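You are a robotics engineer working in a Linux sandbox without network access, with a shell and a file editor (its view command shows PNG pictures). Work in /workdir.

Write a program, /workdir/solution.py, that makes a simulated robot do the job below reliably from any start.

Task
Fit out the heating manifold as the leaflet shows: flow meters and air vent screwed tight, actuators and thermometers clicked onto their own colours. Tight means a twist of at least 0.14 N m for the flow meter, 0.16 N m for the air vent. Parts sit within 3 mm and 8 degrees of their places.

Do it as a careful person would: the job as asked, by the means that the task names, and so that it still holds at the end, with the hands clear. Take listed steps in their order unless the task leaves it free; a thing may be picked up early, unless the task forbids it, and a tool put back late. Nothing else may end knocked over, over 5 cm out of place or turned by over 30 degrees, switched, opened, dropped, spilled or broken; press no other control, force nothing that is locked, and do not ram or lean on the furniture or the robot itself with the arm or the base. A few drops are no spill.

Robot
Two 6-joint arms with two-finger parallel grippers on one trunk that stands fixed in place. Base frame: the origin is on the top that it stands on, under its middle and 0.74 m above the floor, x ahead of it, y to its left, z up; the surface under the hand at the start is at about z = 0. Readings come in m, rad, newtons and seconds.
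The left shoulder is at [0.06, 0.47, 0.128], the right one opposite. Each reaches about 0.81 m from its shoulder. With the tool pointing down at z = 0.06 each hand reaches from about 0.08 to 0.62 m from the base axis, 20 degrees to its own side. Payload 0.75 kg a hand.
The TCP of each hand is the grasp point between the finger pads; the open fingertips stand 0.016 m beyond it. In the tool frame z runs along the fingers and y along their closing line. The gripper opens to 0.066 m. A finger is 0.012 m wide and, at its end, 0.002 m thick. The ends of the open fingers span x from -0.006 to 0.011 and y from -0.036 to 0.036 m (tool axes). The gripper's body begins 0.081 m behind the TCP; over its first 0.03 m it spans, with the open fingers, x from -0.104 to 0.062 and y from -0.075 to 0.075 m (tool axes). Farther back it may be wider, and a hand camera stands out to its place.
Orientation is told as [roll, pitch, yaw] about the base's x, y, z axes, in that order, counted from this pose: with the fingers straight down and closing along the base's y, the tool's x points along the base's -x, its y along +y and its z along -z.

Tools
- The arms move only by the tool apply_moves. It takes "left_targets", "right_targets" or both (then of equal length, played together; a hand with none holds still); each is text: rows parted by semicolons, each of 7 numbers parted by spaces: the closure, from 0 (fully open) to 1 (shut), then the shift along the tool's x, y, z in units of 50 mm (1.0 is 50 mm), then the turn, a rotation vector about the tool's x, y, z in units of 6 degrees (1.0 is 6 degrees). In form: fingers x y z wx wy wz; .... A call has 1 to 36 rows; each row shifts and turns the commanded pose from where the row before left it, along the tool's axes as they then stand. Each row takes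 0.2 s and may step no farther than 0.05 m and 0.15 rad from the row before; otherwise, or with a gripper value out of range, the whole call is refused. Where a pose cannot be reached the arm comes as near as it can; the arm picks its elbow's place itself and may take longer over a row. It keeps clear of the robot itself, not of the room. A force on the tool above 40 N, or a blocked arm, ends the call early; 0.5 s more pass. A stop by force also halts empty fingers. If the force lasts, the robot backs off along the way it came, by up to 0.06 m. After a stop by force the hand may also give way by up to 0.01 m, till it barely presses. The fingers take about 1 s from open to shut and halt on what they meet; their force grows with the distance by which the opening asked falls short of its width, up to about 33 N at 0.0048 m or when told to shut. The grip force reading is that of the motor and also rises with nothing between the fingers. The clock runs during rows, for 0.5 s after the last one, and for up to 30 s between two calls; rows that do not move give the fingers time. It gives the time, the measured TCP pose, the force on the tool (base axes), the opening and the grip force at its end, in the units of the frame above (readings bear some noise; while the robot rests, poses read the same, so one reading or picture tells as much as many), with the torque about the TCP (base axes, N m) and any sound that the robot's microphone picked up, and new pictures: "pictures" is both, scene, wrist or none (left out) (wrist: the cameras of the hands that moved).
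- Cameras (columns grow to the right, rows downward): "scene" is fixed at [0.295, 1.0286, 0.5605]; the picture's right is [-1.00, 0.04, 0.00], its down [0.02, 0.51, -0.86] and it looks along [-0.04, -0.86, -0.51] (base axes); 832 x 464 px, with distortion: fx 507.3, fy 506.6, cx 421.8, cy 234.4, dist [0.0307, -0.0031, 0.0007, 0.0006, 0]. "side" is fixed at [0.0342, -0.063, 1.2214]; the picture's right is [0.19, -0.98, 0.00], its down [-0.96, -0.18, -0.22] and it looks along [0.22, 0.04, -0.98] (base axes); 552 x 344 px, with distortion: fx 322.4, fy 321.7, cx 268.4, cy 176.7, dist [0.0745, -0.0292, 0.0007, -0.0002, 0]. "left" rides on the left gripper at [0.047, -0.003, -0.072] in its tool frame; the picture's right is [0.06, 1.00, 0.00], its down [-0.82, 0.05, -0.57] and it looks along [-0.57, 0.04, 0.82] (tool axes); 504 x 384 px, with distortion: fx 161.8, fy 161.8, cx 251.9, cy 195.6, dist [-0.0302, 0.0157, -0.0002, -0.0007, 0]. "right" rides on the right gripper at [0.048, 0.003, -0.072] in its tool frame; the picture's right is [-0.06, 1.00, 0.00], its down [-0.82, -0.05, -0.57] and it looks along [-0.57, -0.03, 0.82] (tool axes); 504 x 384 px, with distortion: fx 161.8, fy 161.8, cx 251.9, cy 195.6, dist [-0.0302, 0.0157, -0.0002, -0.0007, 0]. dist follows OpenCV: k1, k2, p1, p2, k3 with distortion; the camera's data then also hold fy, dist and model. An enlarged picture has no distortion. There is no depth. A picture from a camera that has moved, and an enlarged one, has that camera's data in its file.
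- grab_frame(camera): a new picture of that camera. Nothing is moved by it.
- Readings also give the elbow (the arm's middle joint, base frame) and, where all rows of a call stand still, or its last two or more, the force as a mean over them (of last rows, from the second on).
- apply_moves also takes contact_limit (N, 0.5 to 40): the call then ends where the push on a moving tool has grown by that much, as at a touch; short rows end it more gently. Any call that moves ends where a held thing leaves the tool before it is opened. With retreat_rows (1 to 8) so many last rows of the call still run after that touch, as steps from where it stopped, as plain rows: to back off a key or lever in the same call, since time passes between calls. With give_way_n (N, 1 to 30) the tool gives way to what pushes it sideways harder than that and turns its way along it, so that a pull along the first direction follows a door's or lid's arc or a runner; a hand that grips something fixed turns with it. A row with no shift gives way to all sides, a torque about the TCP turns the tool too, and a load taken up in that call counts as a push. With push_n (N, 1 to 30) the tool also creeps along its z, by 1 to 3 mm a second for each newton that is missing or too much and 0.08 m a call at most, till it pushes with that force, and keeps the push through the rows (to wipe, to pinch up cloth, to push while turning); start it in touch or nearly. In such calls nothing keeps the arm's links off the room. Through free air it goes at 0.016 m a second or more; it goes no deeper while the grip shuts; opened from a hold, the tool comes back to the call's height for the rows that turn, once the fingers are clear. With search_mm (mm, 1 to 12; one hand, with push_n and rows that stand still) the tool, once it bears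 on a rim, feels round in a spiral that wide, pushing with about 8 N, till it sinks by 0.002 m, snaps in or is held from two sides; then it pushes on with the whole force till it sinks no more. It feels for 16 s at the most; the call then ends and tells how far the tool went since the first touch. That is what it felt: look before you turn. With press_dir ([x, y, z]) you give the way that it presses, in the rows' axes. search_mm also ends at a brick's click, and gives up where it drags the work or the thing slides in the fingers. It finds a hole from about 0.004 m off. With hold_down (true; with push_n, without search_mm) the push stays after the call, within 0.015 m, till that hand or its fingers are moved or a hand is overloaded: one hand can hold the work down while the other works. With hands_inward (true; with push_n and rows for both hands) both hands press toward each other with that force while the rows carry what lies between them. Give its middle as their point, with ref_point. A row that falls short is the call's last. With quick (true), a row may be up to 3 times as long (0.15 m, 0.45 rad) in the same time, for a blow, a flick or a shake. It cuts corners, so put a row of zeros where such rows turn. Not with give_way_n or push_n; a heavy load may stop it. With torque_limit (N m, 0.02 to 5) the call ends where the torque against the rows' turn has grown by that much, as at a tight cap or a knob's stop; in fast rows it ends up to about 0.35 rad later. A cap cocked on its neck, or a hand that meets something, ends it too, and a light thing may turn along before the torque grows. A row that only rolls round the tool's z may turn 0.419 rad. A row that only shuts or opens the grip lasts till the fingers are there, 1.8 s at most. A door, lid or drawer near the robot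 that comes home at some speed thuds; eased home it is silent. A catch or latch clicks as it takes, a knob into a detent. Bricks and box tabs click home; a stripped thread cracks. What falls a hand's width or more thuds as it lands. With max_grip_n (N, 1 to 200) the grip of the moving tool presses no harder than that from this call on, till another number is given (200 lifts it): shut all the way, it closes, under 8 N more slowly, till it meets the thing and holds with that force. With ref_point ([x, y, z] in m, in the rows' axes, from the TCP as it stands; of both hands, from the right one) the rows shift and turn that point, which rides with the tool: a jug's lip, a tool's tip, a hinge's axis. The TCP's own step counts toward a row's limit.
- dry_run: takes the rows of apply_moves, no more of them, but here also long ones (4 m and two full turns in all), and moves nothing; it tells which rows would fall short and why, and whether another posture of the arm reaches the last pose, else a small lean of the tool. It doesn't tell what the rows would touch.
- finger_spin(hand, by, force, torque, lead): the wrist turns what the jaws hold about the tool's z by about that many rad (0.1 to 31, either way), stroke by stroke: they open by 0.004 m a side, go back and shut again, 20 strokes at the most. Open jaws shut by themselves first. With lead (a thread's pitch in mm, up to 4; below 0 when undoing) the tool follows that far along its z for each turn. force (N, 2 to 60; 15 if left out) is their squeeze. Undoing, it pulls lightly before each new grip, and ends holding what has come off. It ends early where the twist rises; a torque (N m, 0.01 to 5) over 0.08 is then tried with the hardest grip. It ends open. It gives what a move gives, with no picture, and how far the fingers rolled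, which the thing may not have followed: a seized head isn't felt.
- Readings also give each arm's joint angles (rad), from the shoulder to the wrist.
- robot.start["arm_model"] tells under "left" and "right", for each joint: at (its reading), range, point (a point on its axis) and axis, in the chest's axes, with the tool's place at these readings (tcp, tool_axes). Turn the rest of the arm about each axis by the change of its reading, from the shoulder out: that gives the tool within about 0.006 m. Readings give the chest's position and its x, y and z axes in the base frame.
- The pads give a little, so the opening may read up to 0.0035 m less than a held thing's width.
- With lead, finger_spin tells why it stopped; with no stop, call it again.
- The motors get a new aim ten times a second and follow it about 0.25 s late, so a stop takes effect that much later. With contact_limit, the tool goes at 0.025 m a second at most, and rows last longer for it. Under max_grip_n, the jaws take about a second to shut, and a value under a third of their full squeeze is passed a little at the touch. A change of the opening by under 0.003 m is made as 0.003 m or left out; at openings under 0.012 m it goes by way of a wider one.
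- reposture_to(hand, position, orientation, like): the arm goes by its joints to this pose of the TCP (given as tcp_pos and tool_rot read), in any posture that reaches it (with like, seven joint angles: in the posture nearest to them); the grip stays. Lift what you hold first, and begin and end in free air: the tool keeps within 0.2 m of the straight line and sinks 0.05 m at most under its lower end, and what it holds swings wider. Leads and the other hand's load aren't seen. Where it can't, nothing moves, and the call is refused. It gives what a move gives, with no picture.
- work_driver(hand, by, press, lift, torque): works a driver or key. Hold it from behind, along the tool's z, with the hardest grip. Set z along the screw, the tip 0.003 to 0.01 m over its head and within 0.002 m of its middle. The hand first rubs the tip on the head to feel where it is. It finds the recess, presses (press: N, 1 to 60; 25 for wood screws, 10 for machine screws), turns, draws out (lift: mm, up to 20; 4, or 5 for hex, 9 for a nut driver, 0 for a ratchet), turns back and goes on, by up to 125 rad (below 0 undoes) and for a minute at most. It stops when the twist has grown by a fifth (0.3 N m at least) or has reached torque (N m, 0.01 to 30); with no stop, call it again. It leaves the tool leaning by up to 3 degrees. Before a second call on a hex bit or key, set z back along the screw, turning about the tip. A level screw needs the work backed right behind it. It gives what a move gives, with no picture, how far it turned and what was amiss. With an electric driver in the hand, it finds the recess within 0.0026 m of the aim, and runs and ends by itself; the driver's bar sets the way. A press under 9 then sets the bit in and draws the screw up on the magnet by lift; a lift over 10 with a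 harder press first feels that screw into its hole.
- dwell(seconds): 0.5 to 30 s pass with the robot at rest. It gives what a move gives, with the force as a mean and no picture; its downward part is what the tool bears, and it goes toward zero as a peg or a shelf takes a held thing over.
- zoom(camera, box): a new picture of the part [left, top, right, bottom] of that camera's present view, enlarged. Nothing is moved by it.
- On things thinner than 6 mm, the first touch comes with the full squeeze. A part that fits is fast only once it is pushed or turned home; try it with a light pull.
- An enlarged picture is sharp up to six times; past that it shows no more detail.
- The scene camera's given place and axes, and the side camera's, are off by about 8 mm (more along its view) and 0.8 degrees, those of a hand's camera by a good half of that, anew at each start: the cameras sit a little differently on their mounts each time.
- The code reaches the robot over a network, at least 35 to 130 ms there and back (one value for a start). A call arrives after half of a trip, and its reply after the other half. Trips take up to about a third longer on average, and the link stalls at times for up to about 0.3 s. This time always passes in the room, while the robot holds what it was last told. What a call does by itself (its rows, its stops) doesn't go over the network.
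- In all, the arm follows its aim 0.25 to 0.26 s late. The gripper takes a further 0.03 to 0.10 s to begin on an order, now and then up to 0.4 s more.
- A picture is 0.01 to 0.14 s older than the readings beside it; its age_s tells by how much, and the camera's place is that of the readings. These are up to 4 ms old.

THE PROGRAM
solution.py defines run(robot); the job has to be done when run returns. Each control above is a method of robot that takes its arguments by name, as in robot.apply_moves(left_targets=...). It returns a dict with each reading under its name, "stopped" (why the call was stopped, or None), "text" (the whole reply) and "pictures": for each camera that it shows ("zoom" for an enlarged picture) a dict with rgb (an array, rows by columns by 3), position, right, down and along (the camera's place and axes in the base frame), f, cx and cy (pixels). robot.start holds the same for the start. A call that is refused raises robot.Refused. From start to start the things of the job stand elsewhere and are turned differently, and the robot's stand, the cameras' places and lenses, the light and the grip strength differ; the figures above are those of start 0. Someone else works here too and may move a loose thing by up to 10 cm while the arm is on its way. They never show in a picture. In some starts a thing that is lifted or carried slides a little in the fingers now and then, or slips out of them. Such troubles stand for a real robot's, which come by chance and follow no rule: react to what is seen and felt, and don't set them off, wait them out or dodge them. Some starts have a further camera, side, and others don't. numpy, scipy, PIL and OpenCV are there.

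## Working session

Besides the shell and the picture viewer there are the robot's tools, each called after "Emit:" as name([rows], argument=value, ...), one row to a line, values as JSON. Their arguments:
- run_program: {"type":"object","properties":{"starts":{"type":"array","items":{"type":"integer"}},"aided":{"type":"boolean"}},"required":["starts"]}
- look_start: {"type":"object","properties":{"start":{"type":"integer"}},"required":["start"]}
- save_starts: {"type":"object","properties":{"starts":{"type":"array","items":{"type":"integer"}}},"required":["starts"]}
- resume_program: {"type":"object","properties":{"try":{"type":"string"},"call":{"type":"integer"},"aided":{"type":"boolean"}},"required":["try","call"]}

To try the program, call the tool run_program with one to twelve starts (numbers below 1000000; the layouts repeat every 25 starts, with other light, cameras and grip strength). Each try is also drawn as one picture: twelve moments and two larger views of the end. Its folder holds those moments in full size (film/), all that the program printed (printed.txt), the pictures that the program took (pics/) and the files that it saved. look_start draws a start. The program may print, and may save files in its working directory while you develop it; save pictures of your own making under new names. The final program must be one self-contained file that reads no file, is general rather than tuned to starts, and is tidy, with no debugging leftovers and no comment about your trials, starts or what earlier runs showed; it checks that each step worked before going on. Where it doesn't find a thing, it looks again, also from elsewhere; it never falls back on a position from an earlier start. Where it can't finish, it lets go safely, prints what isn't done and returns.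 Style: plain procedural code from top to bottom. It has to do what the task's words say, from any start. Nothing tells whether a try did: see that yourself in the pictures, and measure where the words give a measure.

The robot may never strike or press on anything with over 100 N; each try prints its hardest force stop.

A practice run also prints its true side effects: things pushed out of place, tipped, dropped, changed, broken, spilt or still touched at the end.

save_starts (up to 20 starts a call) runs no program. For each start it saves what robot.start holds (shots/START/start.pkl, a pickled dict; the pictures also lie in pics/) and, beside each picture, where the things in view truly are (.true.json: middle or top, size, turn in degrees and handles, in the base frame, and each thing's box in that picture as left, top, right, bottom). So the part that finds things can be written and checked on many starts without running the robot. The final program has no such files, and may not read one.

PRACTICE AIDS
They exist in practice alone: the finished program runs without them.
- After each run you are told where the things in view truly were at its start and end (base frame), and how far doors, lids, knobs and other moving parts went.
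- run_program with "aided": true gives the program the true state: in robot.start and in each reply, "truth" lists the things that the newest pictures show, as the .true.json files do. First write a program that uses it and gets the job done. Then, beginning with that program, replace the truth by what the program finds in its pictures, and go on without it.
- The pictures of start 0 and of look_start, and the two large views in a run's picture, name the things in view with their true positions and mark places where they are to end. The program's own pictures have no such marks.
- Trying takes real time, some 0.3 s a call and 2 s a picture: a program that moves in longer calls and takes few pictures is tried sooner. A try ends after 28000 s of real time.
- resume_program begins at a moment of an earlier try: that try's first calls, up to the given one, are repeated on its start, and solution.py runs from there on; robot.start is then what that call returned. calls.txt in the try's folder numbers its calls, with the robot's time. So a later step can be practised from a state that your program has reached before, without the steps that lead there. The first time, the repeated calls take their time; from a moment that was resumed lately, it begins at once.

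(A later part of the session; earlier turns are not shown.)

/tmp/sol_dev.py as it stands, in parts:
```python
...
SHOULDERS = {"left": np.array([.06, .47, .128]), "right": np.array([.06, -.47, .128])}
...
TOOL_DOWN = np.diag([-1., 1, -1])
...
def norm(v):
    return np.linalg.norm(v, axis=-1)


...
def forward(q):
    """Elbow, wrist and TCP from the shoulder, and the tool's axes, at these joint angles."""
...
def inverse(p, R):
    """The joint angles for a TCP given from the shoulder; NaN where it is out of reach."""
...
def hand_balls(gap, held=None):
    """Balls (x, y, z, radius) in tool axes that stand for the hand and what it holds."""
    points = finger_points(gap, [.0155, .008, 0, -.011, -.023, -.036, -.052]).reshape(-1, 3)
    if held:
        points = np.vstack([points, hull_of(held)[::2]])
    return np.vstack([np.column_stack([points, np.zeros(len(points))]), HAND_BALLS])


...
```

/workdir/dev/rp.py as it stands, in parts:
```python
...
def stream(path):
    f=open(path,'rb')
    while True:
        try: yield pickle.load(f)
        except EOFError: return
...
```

```bash
cd /workdir; X="saved|again|push" ./lg 032_start9 738 762 230; echo; X="saved|again|push" ./lg 032_start11 76 83 260; cat src/c_move.py
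```

```text
[749] home 0.673 421 0.774 [-0.03 0.49 0.12 2.56 0.78 -0.66]
[749] inspect valve insert 0.766 139 [0.24 -0.01 0.72] [-0.1 -0.08] 0.797
[749] ===== blue actuator 4 t 1444.100 
[749] plan blue actuator [-9. 2.36] mount [2. 2.] pick [-1. 1.66]
[749] -> 2.361 right [200.07 -434.74 20.72] direct 0.039 [-18.7 0. 37.97] 37.500
[750] > apply_moves {} stopped in row 23 (right hand): the arm was blocked (arm near the robot's body)
[750] ===== blue actuator 4 t 1452.400 the arm was stopped on its way: stopped in row 23 (right hand): the arm was blocked (arm near the robot's body)
[751] ===== blue actuator 4 t 1454.400 
[751] plan blue actuator [-9. 2.36] mount [2. 2.] pick [-1. 1.66]
[751] -> 2.361 right [200.07 -434.74 20.72] direct 0.039 [-18.7 0. 37.97] 37.500
[752] > apply_moves {} right hand out of reach, approached as far as the arm can: row 4 (row 4: the arm would meet the robot's body; short by 0.012 m and 0.017 rad)
[753] > apply_moves {} right hand out of reach, approached as far as the arm can: row 1 (row 1: the arm would meet the robot's body; short by 0.011 m and 0.017 rad)
[755] > apply_moves {} right hand out of reach, approached as far as the arm can: row 1 (row 1: the arm would meet the robot's body; short by 0.011 m and 0.0 rad)
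[755] settle [3.17 -0.2 44.87]
[756] > apply_moves {} right hand out of reach, approached as far as the arm can: row 1 (row 1: the arm would meet the robot's body; short by 0.011 m and 0.0 rad)
[756] settle [3.17 -0.2 66.87]
[757] > apply_moves {} right hand out of reach, approached as far as the arm can: row 1 (row 1: the arm would meet the robot's body; short by 0.006 m and 0.0 rad)
[757] settle [3.36 -0.45 62.28]
[758] > apply_moves {} right hand out of reach, approached as far as the arm can: row 1 (row 1: the arm would meet the robot's body; short by 0.01 m and 0.0 rad)
[758] settle [3.11 -0.7 61.79]
[758] ===== blue actuator 4 t 1462.700 the hand does not get to its place
[759] ===== blue actuator 4 t 1464.900 
[759] plan blue actuator [-9.4 1.88] mount [2. 2.] pick [-1. 1.69]
[759] -> 1.882 right [200.6 -434.71 20.83] direct 0.039 [31.44 0. 28. ] -60.000
[762] settle [-0.32 -0.73 0.07]

[77] found yellow actuator 1.260 [0.81 82. 0.9 0.91 0.72] [531.78 -203.26 19.51] [-0.96 0.29 -0.01]
[77] found valve insert 0.874 [0.62 49. 0.66 0. 0.78] [507.06 -322.87 15.86] [0.03 0.02 1. ]
[80] > apply_moves {} right hand out of reach, approached as far as the arm can: row 21 (row 21: the arm would meet the robot's body; short by 0.029 m and 0.035 rad)
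[81] > apply_moves {} right hand out of reach, approached as far as the arm can: row 1 (row 1: the arm would meet the robot's body; short by 0.032 m and 0.052 rad)
[82] found flow meter 1.010 [0.62 98. 0.78 0. 0.63] [150.96 62.81 10.98] [0.93 -0.35 -0.08]
[82] found collar 1.196 [0.95 21. 0.87 0. 0.79] [121.32 206.74 6.56] [0. 0.02 1. ]
[82] found blue thermometer 0.959 [0.93 22. 0.49 0.78 0.22] [71.74 294.05 14.06] [0.01 -0.02 1. ]
# ---------------------------------------------------------------- moving

def clicked(reply):
    return any(line.startswith("heard") and ("snap" in line or "click" in line) for line in reply.get("text", "").splitlines())


def take_readings(arm, reply):
    """Notes the arm's state from a reply. Unless it presses, the motors' aim is within the joints' play."""
    side = arm["side"]
    R = Rotation.from_euler("xyz", reply[side + "_tool_rot"]).as_matrix() @ TOOL_DOWN
    q = inverse(np.array(reply[side + "_tcp_pos"]) - SHOULDERS[side], R)
    read = np.delete(reply[side + "_joint angles"], 2) * (LEFT_SIGNS if side == "left" else 1)
    arm["q"] = q if abs(q - read).max() < .02 else read
    arm["gap"] = reply[side + "_finger_gap"]
    arm["reply"] = reply
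    arm["clicks"] += clicked(reply)
    if reply.get("stopped") or arm["aim"] is None:
        arm["aim"] = arm["q"]
    elif not arm["pressing"]:
        arm["aim"] = np.clip(arm["aim"], arm["q"] - JOINT_PLAY, arm["q"] + JOINT_PLAY)
    return reply


def make_arm(robot, side):
    """An arm with its camera as it is told to be mounted."""
    arm = dict(robot=robot, side=side, errors=np.zeros(18), sightings=[], shunned=[], closure=0., held=None, aim=None,
               pressing=False, clicks=0)
    take_readings(arm, robot.start)
    picture = robot.start["pictures"].get(side) or robot.grab_frame(camera=side)["pictures"][side]
    p, R = tool_pose(arm)
    axes = Rotation.from_matrix(np.column_stack([picture["right"], picture["down"], picture["along"]])).as_matrix()
    arm["mount"] = R.T @ (picture["position"] - p), R.T @ axes
    arm["lens"] = dict(f=picture["f"], centre=np.array([picture["cx"], picture["cy"]]), size=np.array(picture["rgb"].shape[1::-1]))
    return arm


def send(arm, steps, **options):
    """Plays rows of shift and turn in tool axes, at the present closure."""
    rows = np.column_stack([np.full(len(steps), arm["closure"]), steps / np.repeat([.05, np.radians(6)], 3)])
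    for first in range(0, len(rows), 36):
        text = "; ".join(" ".join(f"{value:.5f}" for value in row) for row in rows[first:first + 36])
        reply = arm["robot"].apply_moves(**{arm["side"] + "_targets": text}, **options)
        if reply["stopped"]:
            break
    return take_readings(arm, reply)


def steer(arm, aims, pace=1., rest=2, **options):
    """Takes the motors' aim through these joint readings."""
    steps = []
    for a, b in zip([arm["aim"], *aims], aims):
        for count in range(1, 200):
            p, R = forward(np.linspace(a, b, count + 1))[2:]
            leg = np.hstack([apply(back(R[:-1]), p[1:] - p[:-1]), turn_of(back(R[:-1]) @ R[1:])])
            if norm(leg[:, :3]).max() < .045 * pace and norm(leg[:, 3:]).max() < .14 * pace:
                break
        steps += list(leg)
    arm["aim"] = aims[-1]
    return send(arm, np.vstack([steps, np.zeros((rest, 6))]), **options)


def follow(arm, path, **options):
    """Moves freely through these joint readings, leading each joint by its play."""
    start = arm["q"]
    legs = np.diff([start, *path], axis=0)
    leads = np.clip(legs / .0015, -1, 1) * JOINT_PLAY
    arm["pressing"] = False
    reply = steer(arm, path + leads, **options)
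    if not reply["stopped"]:
        dragged = ((arm["q"] - start) * np.sign(legs[-1]) > .002) | (abs(legs[-1]) > .03)
        arm["aim"] = np.where(dragged, arm["q"] + leads[-1], arm["aim"])
    return reply


def press(arm, q, point, forces, pace=.1):
    """Aims beyond the joint readings q, so that this point of the tool presses with these forces in turn."""
    p, R = tool_pose(arm, q + np.vstack([np.zeros(6), np.eye(6) * 1e-6]))
    spots = p + R @ point
    levers = (spots[1:] - spots[0]) / 1e-6
    arm["pressing"] = True
    return steer(arm, q + np.reshape(forces, (-1, 3)) @ levers.T / JOINT_STIFFNESS, pace)


def ease(arm):
    """Stops pressing."""
    steer(arm, [arm["q"]], pace=.3, rest=1)
    arm["pressing"] = False


def line_to(arm, p, R, start=None):
    """Joint readings along the straight line of the TCP to p, R."""
    p0, R0 = tool_pose(arm, start)
    spin = turn_of(R @ R0.T)
    shares = np.linspace(0, 1, 2 + int(norm(p - p0) / .012 + norm(spin) / .12))[1:, None]
    return joints_for(arm, p0 + shares * (p - p0), turn(shares * spin) @ R0)


def slide(arm, p, R, **options):
    """Moves the tool straight to p, R."""
    path = line_to(arm, p, R)
    if joint_margin(path).min() < -.06 or abs(np.diff([arm["q"], *path], axis=0)).max() > .6:
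        raise Trouble("a straight move is out of reach")
    return follow(arm, path, **options)


def closure_for(gap):
    return float(np.clip(1 - gap / FULL_GAP, 0, 1))


def set_fingers(arm, gap):
    arm["closure"] = closure_for(gap)
    return send(arm, np.zeros((3, 6)))


def risen(arm, q, height):
    """Joint readings with the TCP raised to this height, the tool leaning outward where it has to."""
    p, R = tool_pose(arm, q)
    outward = unit((p - SHOULDERS[arm["side"]]) * [1, 1, 0])
    lean, inward = grid(np.arange(0, 1.3, .1), [0, .04, .08, .14])
    ways = joints_for(arm, np.append(p[:2], max(p[2], height)) - inward[:, None] * outward, turn(lean[:, None] * np.cross(outward, UP)) @ R)
    cost = lean + inward * 8 + 9 * (joint_margin(ways) < 0) + 9 * (np.nan_to_num(abs(ways - q).max(1), nan=9) > 1.5)
    return ways[cost.argmin()] if cost.min() < 9 else q


def travel(job, arm, goal, rest=2):
    """Takes the arm to these joint readings by a way that keeps clear of everything known."""
    if joint_margin(goal) < -.06:
        raise Trouble("a pose is out of reach")
    bodies, balls = obstacles(job), hand_balls(max(arm["gap"], FULL_GAP * (1 - arm["closure"])), arm["held"])
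    ends = clearance(arm, np.array([arm["q"], goal]), balls, bodies)
    best = None
    for height, home in [(0, 0), (.13, 0), (.2, 0), (.27, 0), (.33, 0), (.27, .5), (.33, 1)]:
        way = [arm["q"], risen(arm, arm["q"], height), risen(arm, goal, height), goal]
        between = (way[1] + way[2]) / 2
        between[1:5] += home * (PARKED - between)[1:5]
        way.insert(2, between)
        samples = np.vstack([np.linspace(a, b, 2 + int((abs(b - a) * [25, 25, 25, 10, 10, 6]).max())) for a, b in zip(way, way[1:])])
        from_ends = np.array([abs(samples - end).max(1) for end in (way[0], goal)]).T
        wanted = np.minimum((ends - .003 + from_ends * .06).min(1), .025)
        spare = (clearance(arm, samples, balls, bodies) - wanted).min()
        if best is None or spare > best[0]:
            best = spare, way
        if spare >= 0:
            break
    spare, way = best
    if spare < -.015:
        raise Trouble("no clear way")
    path = [b for a, b in zip(way, way[1:]) if abs(b - a).max() > 1e-4] or [goal]
    reply = follow(arm, path, pace=.7 if arm["held"] else 1, rest=rest)
    if reply["stopped"]:
        raise Trouble(f"the arm was stopped on its way: {reply['stopped']}")
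    if abs(arm["q"] - goal).max() > .03:
        follow(arm, [goal], rest=rest)


def take_turn(job, arm):
    """Parks the other arm, so that this one has the table to itself."""
    job["busy"] = arm["side"]
    for other in job["arms"]:
        if other is not arm and abs(other["q"] - PARKED).max() > .1:
            travel(job, other, PARKED, rest=0)
```

```bash
cd /workdir; cat > /tmp/t.py <<'E'
import re
def seg(P,a,b):
    t=np.clip((P-a)@(b-a)/((b-a)@(b-a)),0,1); return norm(P-(a+t[:,None]*(b-a)))
for r in sorted(glob.glob('/workdir/runs/0[23]*')):
    if not os.path.exists(r+'/out.txt'): continue
    ls=[l for l in open(r+'/out.txt') if "robot's body" in l and '>' in l]
    if not ls: continue
    calls=list(stream(r+'/calls.pkl'))
    for l in ls:
        n=int(re.match(r'\[(\d+)',l).group(1)); side='left' if 'left hand' in l else 'right'
        try: rep=calls[n][2]
        except IndexError: continue
        if side+'_tcp_pos' not in rep: continue
        R=Rotation.from_euler("xyz", rep[side + "_tool_rot"]).as_matrix() @ TOOL_DOWN; p=np.array(rep[side+'_tcp_pos'])-SHOULDERS[side]
        q=inverse(p,R); e,w,_,_=forward(q)
        B=hand_balls(rep[side+'_finger_gap']); P=p+B[:,:3]@R.T
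        d1=seg(P,np.array([0,0,-.128]),np.zeros(3))-B[:,3]; d2=seg(P,np.zeros(3),e)-B[:,3]
        print(r.split('/')[-1],n,'BLK' if 'blocked' in l else '', 'tcp r %.0f z %.0f'%(norm(p[:2])*1e3,(p[2]+.128)*1e3),'col %.0f'%(d1.min()*1e3),np.int32(B[d1.argmin(),:3]*1e3),'z%.0f'%((P[d1.argmin(),2]+.128)*1e3),'upper %.0f'%(d2.min()*1e3),np.int32(B[d2.argmin(),:3]*1e3),'wrist r %.0f z %.0f'%(norm(w[:2])*1e3,w[2]*1e3+128),np.round(q,2))
E
./rx /tmp/t.py
```

```text
028_start3 707  tcp r 164 z 79 col 101 [  8 -56 -95] z125 upper 101 [  8 -56 -95] wrist r 187 z 224 [ 0.28 -0.29  2.63  0.65  1.32 -0.07]
028_start3 708  tcp r 164 z 79 col 101 [  8 -56 -95] z125 upper 101 [  8 -56 -95] wrist r 187 z 224 [ 0.28 -0.29  2.63  0.65  1.32 -0.07]
028_start3 709  tcp r 164 z 79 col 101 [  8 -56 -95] z125 upper 101 [  8 -56 -95] wrist r 187 z 224 [ 0.28 -0.29  2.63  0.65  1.32 -0.07]
028_start3 710  tcp r 164 z 79 col 101 [  8 -56 -95] z125 upper 101 [  8 -56 -95] wrist r 187 z 224 [ 0.28 -0.29  2.63  0.65  1.32 -0.07]
028_start3 719  tcp r 153 z 53 col 87 [-14  56 -95] z153 upper 87 [-14  56 -95] wrist r 175 z 251 [ 1.03 -0.42  2.62  0.12  1.07 -2.04]
028_start3 720  tcp r 153 z 53 col 87 [-14  56 -95] z153 upper 87 [-14  56 -95] wrist r 175 z 251 [ 1.03 -0.42  2.62  0.12  1.07 -2.04]
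028_start3 721  tcp r 153 z 53 col 87 [-14  56 -95] z153 upper 87 [-14  56 -95] wrist r 175 z 251 [ 1.03 -0.42  2.62  0.12  1.07 -2.04]
028_start3 729  tcp r 160 z 65 col 109 [ 27 -52 -52] z110 upper 110 [ 27 -52 -52] wrist r 211 z 222 [ 0.44 -0.2   2.55  0.51  1.3   0.24]
028_start3 730  tcp r 160 z 65 col 109 [ 27 -52 -52] z110 upper 110 [ 27 -52 -52] wrist r 211 z 222 [ 0.44 -0.2   2.55  0.51  1.3   0.24]
028_start3 731  tcp r 160 z 65 col 109 [ 27 -52 -52] z110 upper 110 [ 27 -52 -52] wrist r 211 z 222 [ 0.44 -0.2   2.55  0.51  1.3   0.24]
028_start3 732  tcp r 160 z 65 col 109 [ 27 -52 -52] z110 upper 110 [ 27 -52 -52] wrist r 211 z 222 [ 0.44 -0.2   2.55  0.51  1.3   0.24]
028_start3 740  tcp r 159 z 65 col 108 [ 27 -53 -52] z111 upper 109 [ 27 -53 -52] wrist r 211 z 223 [ 0.45 -0.21  2.56  0.5   1.3   0.24]
028_start3 741  tcp r 159 z 65 col 108 [ 27 -53 -52] z111 upper 109 [ 27 -53 -52] wrist r 211 z 223 [ 0.45 -0.2   2.56  0.5   1.3   0.24]
028_start3 742  tcp r 159 z 65 col 108 [ 27 -53 -52] z111 upper 109 [ 27 -53 -52] wrist r 211 z 223 [ 0.45 -0.2   2.56  0.5   1.3   0.24]
028_start3 743  tcp r 159 z 65 col 108 [ 27 -53 -52] z111 upper 109 [ 27 -53 -52] wrist r 211 z 223 [ 0.45 -0.2   2.56  0.5   1.3   0.24]
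028_start3 751  tcp r 160 z 65 col 108 [ 27 -52 -52] z110 upper 110 [ 27 -52 -52] wrist r 210 z 223 [ 0.44 -0.21  2.56  0.5   1.29  0.22]
028_start3 752  tcp r 160 z 65 col 108 [ 27 -52 -52] z110 upper 110 [ 27 -52 -52] wrist r 209 z 223 [ 0.44 -0.21  2.56  0.5   1.29  0.22]
028_start3 753  tcp r 160 z 65 col 108 [ 27 -52 -52] z110 upper 110 [ 27 -52 -52] wrist r 209 z 223 [ 0.44 -0.21  2.56  0.5   1.29  0.22]
028_start3 754  tcp r 160 z 65 col 108 [ 27 -52 -52] z110 upper 110 [ 27 -52 -52] wrist r 209 z 223 [ 0.44 -0.21  2.56  0.5   1.29  0.22]
028_start3 762  tcp r 158 z 67 col 107 [ 27 -52 -52] z112 upper 108 [ 27 -52 -52] wrist r 210 z 225 [ 0.44 -0.22  2.56  0.49  1.31  0.24]
028_start3 763  tcp r 158 z 67 col 107 [ 27 -52 -52] z112 upper 108 [ 27 -52 -52] wrist r 210 z 225 [ 0.44 -0.22  2.56  0.49  1.31  0.24]
028_start3 764  tcp r 158 z 67 col 107 [ 27 -52 -52] z112 upper 108 [ 27 -52 -52] wrist r 210 z 225 [ 0.44 -0.22  2.56  0.49  1.31  0.24]
028_start3 765  tcp r 158 z 67 col 107 [ 27 -52 -52] z112 upper 108 [ 27 -52 -52] wrist r 210 z 225 [ 0.44 -0.22  2.56  0.49  1.31  0.24]
028_start3 773  tcp r 160 z 64 col 109 [ 27 -52 -52] z110 upper 111 [ 27 -52 -52] wrist r 212 z 222 [ 0.44 -0.2   2.55  0.5   1.3   0.24]
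028_start3 774  tcp r 160 z 64 col 109 [ 27 -52 -52] z110 upper 111 [ 27 -52 -52] wrist r 212 z 222 [ 0.44 -0.2   2.55  0.5   1.3   0.24]
028_start3 775  tcp r 160 z 64 col 109 [ 27 -52 -52] z110 upper 111 [ 27 -52 -52] wrist r 212 z 222 [ 0.44 -0.2   2.55  0.5   1.3   0.24]
028_start3 776  tcp r 160 z 64 col 109 [ 27 -52 -52] z110 upper 111 [ 27 -52 -52] wrist r 212 z 222 [ 0.44 -0.2   2.55  0.5   1.3   0.24]
030_start3 734  tcp r 164 z 59 col 109 [  8 -56 -95] z129 upper 109 [  8 -56 -95] wrist r 204 z 222 [ 0.49 -0.23  2.58  0.51  1.23  0.26]
030_start3 735  tcp r 164 z 58 col 109 [  8 -56 -95] z128 upper 109 [  8 -56 -95] wrist r 204 z 222 [ 0.49 -0.23  2.58  0.51  1.23  0.26]
030_start3 736  tcp r 164 z 58 col 109 [  8 -56 -95] z128 upper 109 [  8 -56 -95] wrist r 204 z 222 [ 0.49 -0.23  2.58  0.51  1.23  0.26]
030_start3 737  tcp r 164 z 58 col 109 [  8 -56 -95] z128 upper 109 [  8 -56 -95] wrist r 204 z 222 [ 0.49 -0.23  2.58  0.51  1.23  0.26]
030_start6 747  tcp r 158 z 36 col 107 [-14  56 -95] z131 upper 105 [-14  56 -95] wrist r 225 z 187 [-0.48 -0.04  2.55 -0.5   1.23 -1.34]
030_start6 748  tcp r 158 z 36 col 107 [-14  56 -95] z131 upper 105 [-14  56 -95] wrist r 225 z 187 [-0.48 -0.04  2.55 -0.5   1.23 -1.34]
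030_start6 749  tcp r 159 z 35 col 107 [-14  56 -95] z130 upper 105 [-14  56 -95] wrist r 225 z 186 [-0.48 -0.03  2.55 -0.5   1.23 -1.34]
031_start6 161  tcp r 419 z 286 col 415 [-25 -45 -36] z318 upper 208 [-14 -56 -95] wrist r 425 z 477 [-1.85  0.26  1.06  0.3   1.86  1.81]
031_start6 162  tcp r 419 z 286 col 415 [-25 -45 -36] z318 upper 208 [-14 -56 -95] wrist r 425 z 477 [-1.85  0.26  1.06  0.3   1.86  1.81]
031_start6 305  tcp r 419 z 266 col 412 [  8 -27  15] z257 upper 199 [  8 -56 -95] wrist r 465 z 460 [ 1.69  0.42  0.87 -0.04  2.08  0.83]
031_start6 306  tcp r 420 z 266 col 412 [  8 -27  15] z257 upper 199 [  8 -56 -95] wrist r 466 z 460 [ 1.69  0.42  0.87 -0.04  2.08  0.83]
031_start6 330  tcp r 477 z 258 col 458 [-14 -56 -95] z350 upper 198 [-14 -56 -95] wrist r 492 z 446 [-1.66  0.54  0.71  0.36  1.96  1.79]
031_start6 331  tcp r 477 z 258 col 458 [-14 -56 -95] z350 upper 198 [-14 -56 -95] wrist r 492 z 446 [-1.66  0.54  0.72  0.36  1.96  1.79]
032_start10 205  tcp r 173 z 23 col 114 [  8  56 -95] z103 upper 116 [  8  56 -95] wrist r 222 z 182 [-0.31 -0.02  2.56 -0.55  1.12 -0.51]
032_start11 80  tcp r 455 z 224 col 416 [-25  57 -36] z251 upper 227 [  8  56 -95] wrist r 462 z 410 [ 1.64  0.37  1.12 -0.37  1.71 -1.57]
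032_start11 81  tcp r 454 z 224 col 415 [-25  57 -36] z252 upper 227 [  8  56 -95] wrist r 462 z 411 [ 1.64  0.37  1.12 -0.37  1.71 -1.57]
032_start31 568  tcp r 140 z 37 col 111 [ 27 -42 -52] z95 upper 114 [ 50   0 -83] wrist r 202 z 221 [ 0.14 -0.23  2.59  0.2   1.14  0.37]
032_start31 569  tcp r 140 z 36 col 111 [ 27 -42 -52] z94 upper 114 [ 50   0 -83] wrist r 202 z 221 [ 0.14 -0.23  2.59  0.2   1.13  0.37]
032_start31 570  tcp r 140 z 36 col 111 [ 27 -42 -52] z94 upper 114 [ 50   0 -83] wrist r 202 z 221 [ 0.14 -0.23  2.59  0.2   1.13  0.37]
032_start9 750 BLK tcp r 149 z 115 col 117 [-2 28 15] z114 upper 116 [-20  45 -23] wrist r 276 z 241 [-0.35 -0.05  2.31  0.33  1.72 -2.52]
032_start9 752  tcp r 139 z 89 col 107 [-2 28 15] z90 upper 111 [-20  45 -23] wrist r 275 z 211 [-0.33  0.02  2.35  0.29  1.65 -2.51]
032_start9 753  tcp r 139 z 89 col 107 [-2 28 15] z89 upper 111 [-20  45 -23] wrist r 274 z 210 [-0.33  0.02  2.35  0.29  1.64 -2.51]
032_start9 755  tcp r 139 z 89 col 107 [-2 28 15] z89 upper 111 [-20  45 -23] wrist r 274 z 210 [-0.33  0.02  2.35  0.29  1.64 -2.51]
032_start9 756  tcp r 139 z 89 col 107 [-2 28 15] z89 upper 111 [-20  45 -23] wrist r 274 z 210 [-0.33  0.02  2.35  0.29  1.64 -2.51]
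032_start9 757  tcp r 139 z 84 col 107 [-2 28 15] z85 upper 112 [-20  45 -23] wrist r 275 z 206 [-0.33  0.04  2.36  0.29  1.63 -2.52]
032_start9 758  tcp r 139 z 84 col 107 [-2 28 15] z84 upper 112 [-20  45 -23] wrist r 275 z 206 [-0.33  0.04  2.36  0.29  1.63 -2.52]
```

```bash
cd /workdir; X="saved|again|push|settle|found" ./lg 032_start11 452 600 150 | grep -v "^.*home\|inspect"; echo;  X="saved|again|push|settle|found" ./lg 032_start8 195 225 150
```

```text
[452] ===== valve insert 4 t 883.400 
[452] plan valve insert [1.93 2.16 -9. 2.16 -9. 2.15 -9. 2.16] mount [1.69 1.59] pick [1.54 2. -1. 2. -1. 2. -1. 2. ]
[452] -> 2.158 right [122.38 -236.08 15.9 ] direct 0.019 [-14.26 0. 21.26] 45.000
[457] gripped 17.400 28.200 [-14.71 -0.05 20.71] [0.71 0. -0.7 ] [-14.26 0. 21.26]
[461] held 0.738 0.868 90 [1.78 1. 8.37] [-0.88 12.18 -0.9 ]
[461] ===== valve insert 4 t 908.500 the part has shifted too far in the fingers
[476] ===== valve insert 4 t 937.000 
[476] plan valve insert [-9. 2.14 -9. 2.16 -9. 2.15 -9. 2.15] mount [1.69 1.59] pick [-1. 2. -1. 2. -1. 2. -1. 2.]
[476] -> 2.155 right [315.95 -434.27 15.84] direct 0.019 [-14.26 0. 21.26] 45.000
[481] gripped 17.400 27.900 [-14.75 -0.09 21.46] [0.71 0. -0.71] [-14.26 0. 21.26]
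[485] held 0.707 0.802 131 [7.26 0.4 -1.37] [-0.74 9.24 -0.75]
[487] held 0.708 0.854 127 [-0.25 -0.33 0.57] [0.68 0.43 0.48]
[489] above 0.6,0.3,17.4 t0.2 Fz2
[496] held 0.706 0.848 128 [-0.6 -0.03 0.88] [0.09 0.02 0.06]
[499] above 0.4,-0.1,15.7 t0.2 Fz-2
[506] held 0.751 0.809 125 [2. -0.09 -2.71] [0.14 0.11 0.1 ]
[513] above -0.6,0.4,18.6 t0.0 Fz3
[520] held 0.693 0.855 127 [-1.04 -0.07 1.6 ] [0.17 0.11 0.12]
[525] above 0.2,-0.7,18.7 t0.2 Fz-0
[533] held 0.686 0.834 128 [-1.12 0.22 1.51] [-0.34 -0.16 -0.24]
[535] above 0.9,-0.3,15.0 t0.2 Fz1
[542] held 0.718 0.912 133 [-3.97 0.87 5.69] [-1.37 0.14 -0.97]
[542] ===== valve insert 4 t 1053.800 the part has shifted too far in the fingers
[557] ===== valve insert 4 t 1080.700 
[557] plan valve insert [-9. 2.16 -9. 2.15 -9. 2.13 -9. 2.15] mount [1.69 1.59] pick [-1. 2. -1. 2. -1. 2. -1. 2.]
[557] -> 2.158 right [437.16 -252.37 15.78] direct 0.019 [-14.26 0. 21.26] 45.000
[562] gripped 17.600 27.900 [-14.57 0.01 20.66] [0.71 -0. -0.7 ] [-14.26 0. 21.26]
[565] held 0.724 0.877 91 [2.35 1.23 6.98] [-0.16 10.16 -0.16]
[565] ===== valve insert 4 t 1101.200 the part has shifted too far in the fingers
[582] ===== valve insert 4 t 1133.200 
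[582] plan valve insert [-9. 2.15 -9. 2.13 -9. 2.15 -9. 2.14] mount [1.69 1.59] pick [-1. 2. -1. 2. -1. 2. -1. 2.]
[582] -> 2.149 right [507.26 -321.01 15.85] direct 0.019 [-14.26 0. 21.26] 45.000
[587] gripped 17.400 28.100 [-14.18 0.57 21.57] [0.71 0. -0.71] [-14.26 0. 21.26]
[590] held 0.733 0.882 89 [1.87 1.41 7.46] [-1.33 10.66 -1.34]
[590] ===== valve insert 4 t 1154.000 the part has shifted too far in the fingers

[195] ===== flow meter 2 t 398.600 
[195] plan flow meter [-9. -9. 1.44 -9. ] mount [2. 2.] pick [1.81 1.73 1.86 -1. ]
[195] -> 1.438 left [529.49 265.26 11.26] direct 0.014 [-26.28 0. 39.28] 45.000
[202] gripped 12.500 32.900 [-27.9 1.75 38.96] [0.7 -0.01 -0.71] [-26.28 0. 39.28]
[207] held 0.683 0.780 296 [6.77 1.68 4.13] [-1.43 10.51 -1.42]
[207] ===== flow meter 2 t 426.200 the part has shifted too far in the fingers
[224] ===== flow meter 2 t 463.800 
[224] plan flow meter [-9. -9. 1.48 -9. ] mount [2. 2.] pick [1.81 1.73 1.8 -1. ]
[224] -> 1.484 left [422.15 388.76 10.84] direct 0.025 [18.34 0. 23.54] -52.500
```

```bash
cd /workdir; X="saved|again|found" ./lg 032_start11 487 542 110; cat src/i_mount.py
```

```text
[487] held 0.708 0.854 127 [-0.25 -0.33 0.57] [0.68 0.43 0.48]
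[487] home 0.527 76 0.573 [2.1 0.39 -0. 0.37 -0.16 -0. ]
[488] settle [-0.47 -0.78 -3.44]
[489] settle [0.58 0.35 1.11]
[489] above 0.6,0.3,17.4 t0.2 Fz2
[490] push 2 0 0.1,-0.2,16.8 t0.1 Fz1
[491] push 4 0 -0.5,0.8,16.2 t0.2 Fz2
[492] push 4 2 -0.5,0.9,16.2 t0.2 Fz3
[496] held 0.706 0.848 128 [-0.6 -0.03 0.88] [0.09 0.02 0.06]
[496] home 0.570 79 0.637 [-0.02 -0.06 -0. 0.7 -0.25 -0. ]
[497] settle [0.07 0.08 -6.47]
[498] settle [0.64 -0.37 -0.62]
[499] settle [0.15 0.42 -0.57]
[499] above 0.4,-0.1,15.7 t0.2 Fz-2
[500] push 2 0 -0.3,1.3,15.2 t0.3 Fz2
[501] push 4 0 -1.3,-0.2,15.5 t0.2 Fz3
[502] push 4 2 -7.2,2.1,16.3 t0.2 Fz4
[506] held 0.751 0.809 125 [2. -0.09 -2.71] [0.14 0.11 0.1 ]
[506] home 0.545 84 0.889 [-0.04 0.01 0. 1.24 0.39 0. ]
[507] settle [-1.39 -0.1 -3.45]
[508] settle [-0.48 -0.55 2.38]
[509] settle [0.08 1.21 2.34]
[510] settle [0.03 1.16 2.34]
[511] settle [-0.71 -0.05 2.47]
[512] settle [-0.71 -0.05 2.47]
[513] settle [-0.84 0.93 2.29]
[513] above -0.6,0.4,18.6 t0.0 Fz3
[514] push 2 0 -0.9,2.7,18.0 t0.9 Fz12
[515] push 4 0 -1.0,2.7,18.1 t0.8 Fz7
[516] push 4 2 -0.9,2.6,18.1 t0.6 Fz9
[520] held 0.693 0.855 127 [-1.04 -0.07 1.6 ] [0.17 0.11 0.12]
[520] home 0.540 78 0.648 [0. 0.26 -0. 0.29 -0.34 0. ]
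[521] settle [0.09 -1. -5.21]
[522] settle [-1.55 0.31 -0.73]
[523] settle [-0.74 0.95 0.23]
[524] settle [-0.75 0.42 0.4 ]
[525] settle [-0.03 -0.19 2.38]
[525] above 0.2,-0.7,18.7 t0.2 Fz-0
[526] push 2 0 -0.6,-0.5,17.0 t0.3 Fz0
[527] push 2 0 -0.5,-0.0,16.9 t0.2 Fz1
[528] push 4 0 -0.7,1.5,16.6 t0.3 Fz10
[529] push 4 2 -0.9,1.0,16.6 t0.2 Fz2
[533] held 0.686 0.834 128 [-1.12 0.22 1.51] [-0.34 -0.16 -0.24]
[533] home 0.426 80 0.629 [0.35 0.01 0.01 0.2 -0.08 0. ]
[534] settle [0.12 -0.49 -6.86]
[535] settle [0.39 0.16 -1.3 ]
[535] above 0.9,-0.3,15.0 t0.2 Fz1
[536] push 2 0 -1.6,1.0,14.7 t0.5 Fz4
[537] push 4 0 -1.6,0.3,15.2 t0.3 Fz4
[538] push 4 2 -3.0,1.3,15.0 t0.4 Fz3
[542] held 0.718 0.912 133 [-3.97 0.87 5.69] [-1.37 0.14 -0.97]
[542] ===== valve insert 4 t 1053.800 the part has shifted too far in the fingers
# ---------------------------------------------------------------- mounting

NEARBY = sorted(np.column_stack(grid(*[np.arange(-2, 3) * .003] * 2, [0])), key=norm)


def home_of(job, name, port):
    """Where the part stands when it is home on this port."""
    kind = name.split()[-1]
    level = MOUNTS[kind]["level"]
    return dict(solid(name, ports_at(*job["manifold"])[port]["foot"] + UP * level), port=port,
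                sunk=-level if kind in PLUGS else -1, crooked=False, locked=False, fast=False, presses=0)


def placed(job, name, port):
    return next((part for part in job["parts"] if part["name"] == name and part.get("port") == port), None)


def fixtures(job, but=None):
    """The ports and the parts on them as they show: an actuator covers its seat, and a collar makes one with its meter."""
    parts = [part for part in job["parts"] if "port" in part and part is not but]
    covered = [part["port"] for part in job["parts"] if "port" in part and kind_of(part) == "actuator"]
    collared = [part["port"] for part in job["parts"] if "port" in part and kind_of(part) == "collar"]
    things = [port for k, port in enumerate(ports_at(*job["manifold"])) if k not in covered]
    for part in parts:
        if kind_of(part) == "meter" and part["port"] in collared:
            things.append(dict(part, name="collared meter"))
        elif kind_of(part) == "actuator" or part["port"] not in covered + collared:
            things.append(part)
    return things


def move_manifold(job, pivot, motion):
    """Notes that the manifold, with all that is on it, has slid on the table."""
    spin = about(2, motion[5])
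    shift = pivot + motion[:3] * [1, 1, 0] - spin @ pivot
    job["manifold"] = shift + spin @ job["manifold"][0], spin @ job["manifold"][1]
    for part in job["parts"]:
        if "port" in part:
            part.update(moved(part, shift, spin))


def sight_home(job, arm, view, name, port):
    """Where the part's home lies for this arm in this posture, going by the ports and parts round it."""
    home, part = home_of(job, name, port), placed(job, name, port)
    near = [thing for thing in fixtures(job, part) if norm((thing["foot"] - home["foot"])[:2]) < .13]
    others = [moved(arm["held"], *tool_pose(arm))] if arm["held"] else [part] if part and name != "collar" else []
    best = dict(quality=-1)
    for shift in NEARBY:
        found = fit(view, [moved(thing, shift, np.eye(3)) for thing in near], home["foot"] + shift,
                    [.002, .002, .0001, .002, .002, .006], .002, others, rounds=8)
        if found["points"] < 40 and not shift.any():
            return home
        best = max(best, dict(found, motion=found["motion"] + [*shift, 0, 0, 0]), key=lambda found: found["quality"])
        if best["roughly"] > .6:
            break
    note("  home", best["quality"], best["points"], best["roughly"], best["motion"] * 1000); show(view, best["things"] + others, "home")  #dbg
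    if best["roughly"] < .48:
        job["manifold moved"] = True
        raise Trouble("the manifold is not where it was")
    if norm(best["motion"][:2]) > .002:
        move_manifold(job, home["foot"], best["motion"])
    return dict(home, foot=home["foot"] + best["motion"][:3] * [1, 1, 0])


def set_in(job, arm, name, port, q):
    """Brings the held part over its place and taps it lightly till it has entered. Returns its home as felt.

    If the hand drifts aside as it sinks, the part has caught on the rim and swung in the fingers.
    """
    mounting, failed = MOUNTS[name.split()[-1]], []
    for _ in range(8):
        seen = sight_home(job, arm, hover(job, arm, home_of(job, name, port), q, mounting["clear"] + .02), name, port)
        offsets = np.column_stack(grid(*[np.arange(-12, 13) * .00025] * 2, [0]))
        odds = np.exp(-(norm(offsets) / .0015) ** 2) * np.prod([1 - .8 * np.exp(-(norm(offsets - miss) / .0012) ** 2) for miss in failed], 0)
        target = dict(seen, foot=seen["foot"] + offsets[odds.argmax()])
        settle(arm, arm["held"], raised(target, mounting["meets"] + .009), .001, .02, 2)
        settle(arm, arm["held"], raised(target, mounting["meets"] + .003), .0007, .02, 5)
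        note("  above", st(arm, seen))  #dbg
        miss = push_in(arm, arm["held"], target, mounting["entered"] - .001, .002, [(2, 0), (4, 0), (4, 2)])
        if mounting["entered"] < miss[2] < mounting["meets"] - .001:
            miss = push_in(arm, arm["held"], target, mounting["entered"], .002, [(6, 3)])
        check_grip(arm)
        swung = norm(miss[:2]) > .003
        if miss[2] < mounting["entered"] and not swung:
            return dict(target, foot=target["foot"] + miss * [1, 1, 0])
        failed.append(offsets[odds.argmax()] + miss * [1, 1, 0] * (.3 if swung else 1))
        q = arm["q"]
        ease(arm)
        slide(arm, *pose_for(arm["held"], raised(target, mounting["clear"] + .02), tool_pose(arm)[1]), pace=.3, rest=0)
    job["manifold moved"] = True
    raise Trouble("the part does not go in")


def mount(job, arm, name, port, q):
    """Sets the held part on its port, pushes it as far as it goes, and leaves it there."""
    kind, clicks = name.split()[-1], arm["clicks"]
    job["scene"] = home_of(job, name, port)["foot"]
    home = set_in(job, arm, name, port, q)
    if kind in SCREWED:
        push_in(arm, arm["held"], home, .0065, .002, [(4, 0), (7, 2)])
    elif kind == "collar":
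        push_in(arm, arm["held"], home, .0015, .012, [(4, 0), (8, 2)])
    elif arm["clicks"] == clicks:
        push_in(arm, arm["held"], home, -.003, .004, [(8, 2), (15, 0), (22, 0)])
    part = raised(home_of(job, name, port), max(miss_of(arm, arm["held"], home)[2], 0))
    part["locked"] = kind in CLICKED and arm["clicks"] > clicks
    let_go(job, arm, part, MOUNTS[kind]["clear"] + .02)
    if kind not in SCREWED:
        inspect(job, arm, part)


def fit_on_port(view, home, others):
    """The part as it stands on its port: upright at some height, a little aside from where it is expected, or leaning."""
    mounting, fits = MOUNTS[kind_of(home)], []
    heights = np.arange(0, mounting["clear"] + .001, .002)
    batches = [[(shift + UP * height, UP, [.001], .02) for height in heights] for shift in NEARBY[:9]]
    batches.insert(5, [(UP * .6 * mounting["meets"], about(2, heading) @ about(1, lean) @ UP, [.003, .001], .1)
                       for heading, lean in zip(*grid(np.arange(24) * np.pi / 12, [.13, .2, .27]))])
    for batch in batches:
        for shift, axis, reaches, swing in batch:
            found = dict(things=[dict(home, foot=home["foot"] + shift, axis=axis, sunk=home["sunk"] - shift[2])])
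            for reach in reaches:
                spread = [reaches[0], reaches[0], .002, swing, swing, swing]
                found = fit(view, found["things"], middle(found["things"][0]), spread, reach, others, rounds=5)
            fits.append(found)
        best = max(fits, key=lambda found: found["quality"] - .3 * angle_between(found["things"][0]["axis"], UP))
        if best["quality"] > .55:
            break
    return best


def inspect(job, arm, part, view=None):
    """Measures how the part stands on its port. Returns its home as seen from here, and its height above that."""
    kind, home = kind_of(part), home_of(job, part["name"], part["port"])
    view = view or look(arm, np.vstack([hull_of(home), hull_of(raised(part, .005))]), .03)
    home = sight_home(job, arm, view, part["name"], part["port"])
    others = [thing for thing in fixtures(job) if norm((thing["foot"] - home["foot"])[:2]) > .01]
    found = fit_on_port(view, home, others)
    miss, axis = found["things"][0]["foot"] - home["foot"], found["things"][0]["axis"]
    note("  inspect", part["name"], found["quality"], found["points"], miss * 1000, np.degrees(axis[:2]), found["roughly"]); show(view, found["things"], "inspect", others)  #dbg
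    if found["quality"] < .45 or found["roughly"] < .55:
        raise Trouble(f"the {part['name']} is not seen on its port")
    crooked = angle_between(axis, UP) > .11 and not part["locked"]
    part.update(foot=home_of(job, part["name"], part["port"])["foot"] + miss * [crooked, crooked, 1], axis=axis if crooked else UP,
                sunk=home["sunk"] - miss[2], crooked=crooked)
    if part["locked"]:
        part["fast"] = miss[2] < (.0015 if kind in SCREWED else .0025)
    else:
        part["fast"] = miss[2] < .0014 and kind not in SCREWED + CLICKED and not crooked
    return dict(home, foot=home["foot"] + miss * [1, 1, 0] * (norm(miss[:2]) > .0015)), miss[2]


def come_over(job, part, rise):
    """Brings the better placed hand over the part, as upright as it reaches.

    Returns the arm, the part in tool axes as it lies when the fingertips are on it, and the joint readings above it.
    """
    mounting, leans, options = MOUNTS[kind_of(part)], np.arange(0, .8, .02), []
    for arm in job["arms"]:
        outward = (part["foot"] - SHOULDERS[arm["side"]])[:2]
        R = about(2, np.arctan2(outward[1], outward[0])) @ about(1, -leans) @ TOOL_DOWN
        p = part["foot"] + UP * mounting["touch"] - R @ FINGERTIP
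        above = joints_for(arm, p + UP * rise, R)
        low, high = joint_margin(joints_for(arm, p + UP * .005, R)) > .02, joint_margin(above) > .02
        if (low & high).any():
            cost = norm(outward) + leans[low.argmax()] - .03 * (job["busy"] == arm["side"])
            options.append((cost, arm, seen_from(part, p[low.argmax()], R[low.argmax()]), above[(low & high).argmax()]))
    if not options:
        raise Trouble(f"the {part['name']} is out of reach from above")
    _, arm, grasp, above = min(options, key=lambda option: option[0])
    take_turn(job, arm)
    job["scene"] = part["foot"]
    arm["closure"] = closure_for(mounting["gap"])
    travel(job, arm, above)
    return arm, grasp, above


def roll(arm, angle, step=.41, **options):
    """Turns the hand about its fingers."""
    count = int(np.ceil(abs(angle) / step + 1e-6))
    return send(arm, np.tile([0, 0, 0, 0, 0, angle / count], (count, 1)), **options)


def tighten(arm, wanted):
    """Turns on in small steps till the twist stays well above the wanted one. Returns the twist that was held."""
    twists = [0]
    while len(twists) < 3 or (len(twists) < 7 and np.mean(twists[-2:]) < wanted + .1 and arm["q"][5] < JOINT_HIGH[5]):
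        twists.append(roll(arm, .1 if twists[-1] < .3 else .01)[arm["side"] + "_moment"][2])
    note("  twists", np.array(twists))  #dbg
    return np.convolve(twists, [.5, .5]).max()


def screw_tight(job, part):
    """Screws the part down stroke by stroke, till it stands at home and resists with enough twist."""
    mounting, wanted = MOUNTS[kind_of(part)], TIGHT[kind_of(part)]
    arm, grasp, above = come_over(job, part, SHAPES[part["name"]]["high"] - mounting["touch"] + .012)
    home, height = inspect(job, arm, part)
    if part["crooked"]:
        return
    settle(arm, grasp, raised(home, height + .004), .002, .01, 2)
    for stroke in range(8):
        roll(arm, -2.7 - arm["q"][5])
        settle(arm, grasp, raised(home, height + .001), .0013, .0025, 4)
        arm["closure"] = 1
        send(arm, np.zeros((1, 6)))
        note("  grip", st(arm, home, grasp), arm["gap"] * 1000, arm["reply"][arm["side"] + "_gripper_force"])  #dbg
        if not -.014 < arm["gap"] - mounting["gap"] < -.006:
            raise Trouble(f"the fingers do not find the {part['name']}")
        stopped = roll(arm, 2.45 - arm["q"][5], .41 if height > .0016 else .25, torque_limit=.14)["stopped"]
        part["locked"] = bool(stopped) and tighten(arm, wanted) > wanted + .05
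        height = max(height - THREAD_PITCH * (arm["q"][5] + 2.7) / (2 * np.pi), 0)
        astray = norm(miss_of(arm, grasp, home)[:2]) > .002
        note("  stroke", st(arm, home, grasp), arm["gap"] * 1000, arm["q"][5], arm["reply"][arm["side"] + "_moment"][2])  #dbg
        arm["closure"] = closure_for(mounting["gap"])
        send(arm, np.zeros((1, 6)))
        if stopped or astray or stroke > 2:
            home, height = inspect(job, arm, part)
            if part["fast"]:
                break
    roll(arm, above[5] - arm["q"][5])
    slide(arm, *tool_pose(arm, above), pace=.5, rest=0)


def press_home(job, part):
    """Presses the part down with the fingertips, harder and harder, till it clicks or sinks no more."""
    arm, grasp, above = come_over(job, part, .04 if kind_of(part) == "collar" else .025)
    home, height = inspect(job, arm, part)
    if part["crooked"] or (part["fast"] and height < .0008):
        return
    clicks = arm["clicks"]
    settle(arm, grasp, raised(home, height + .012), .001, .02, 2)
    settle(arm, grasp, raised(home, height + (.009 if kind_of(part) == "insert" else .005)), .001, .01, 4)
    push_in(arm, grasp, home, -.003, .003, [(6, 0), (14, 0), (21, 0), (26, 0), (30, 0), (33, 0)][:4 + part["presses"]], 35 + 3 * part["presses"])
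    ease(arm)
    slide(arm, *tool_pose(arm, above), pace=.3)
    part["presses"] += 1
    part["locked"] |= arm["clicks"] > clicks or kind_of(part) not in CLICKED or part["presses"] > 2
    inspect(job, arm, part)
```

```bash
cd /workdir; ls runs/032_start11/dbg | awk -F_ '$1>=461 && $1<=545' | tr '\n' ' '; cat > /tmp/t.py <<'E'
dbg('*461_* *487_* *496_* *506_* *520_* *533_*',3,640,'032_start11')
E
./rx /tmp/t.py
```

```text
0476_94parts.jpg 0478_95parts.jpg 0487_96home.jpg 0496_97home.jpg 0506_98home.jpg 0520_99home.jpg 0533_00home.jpg 
```

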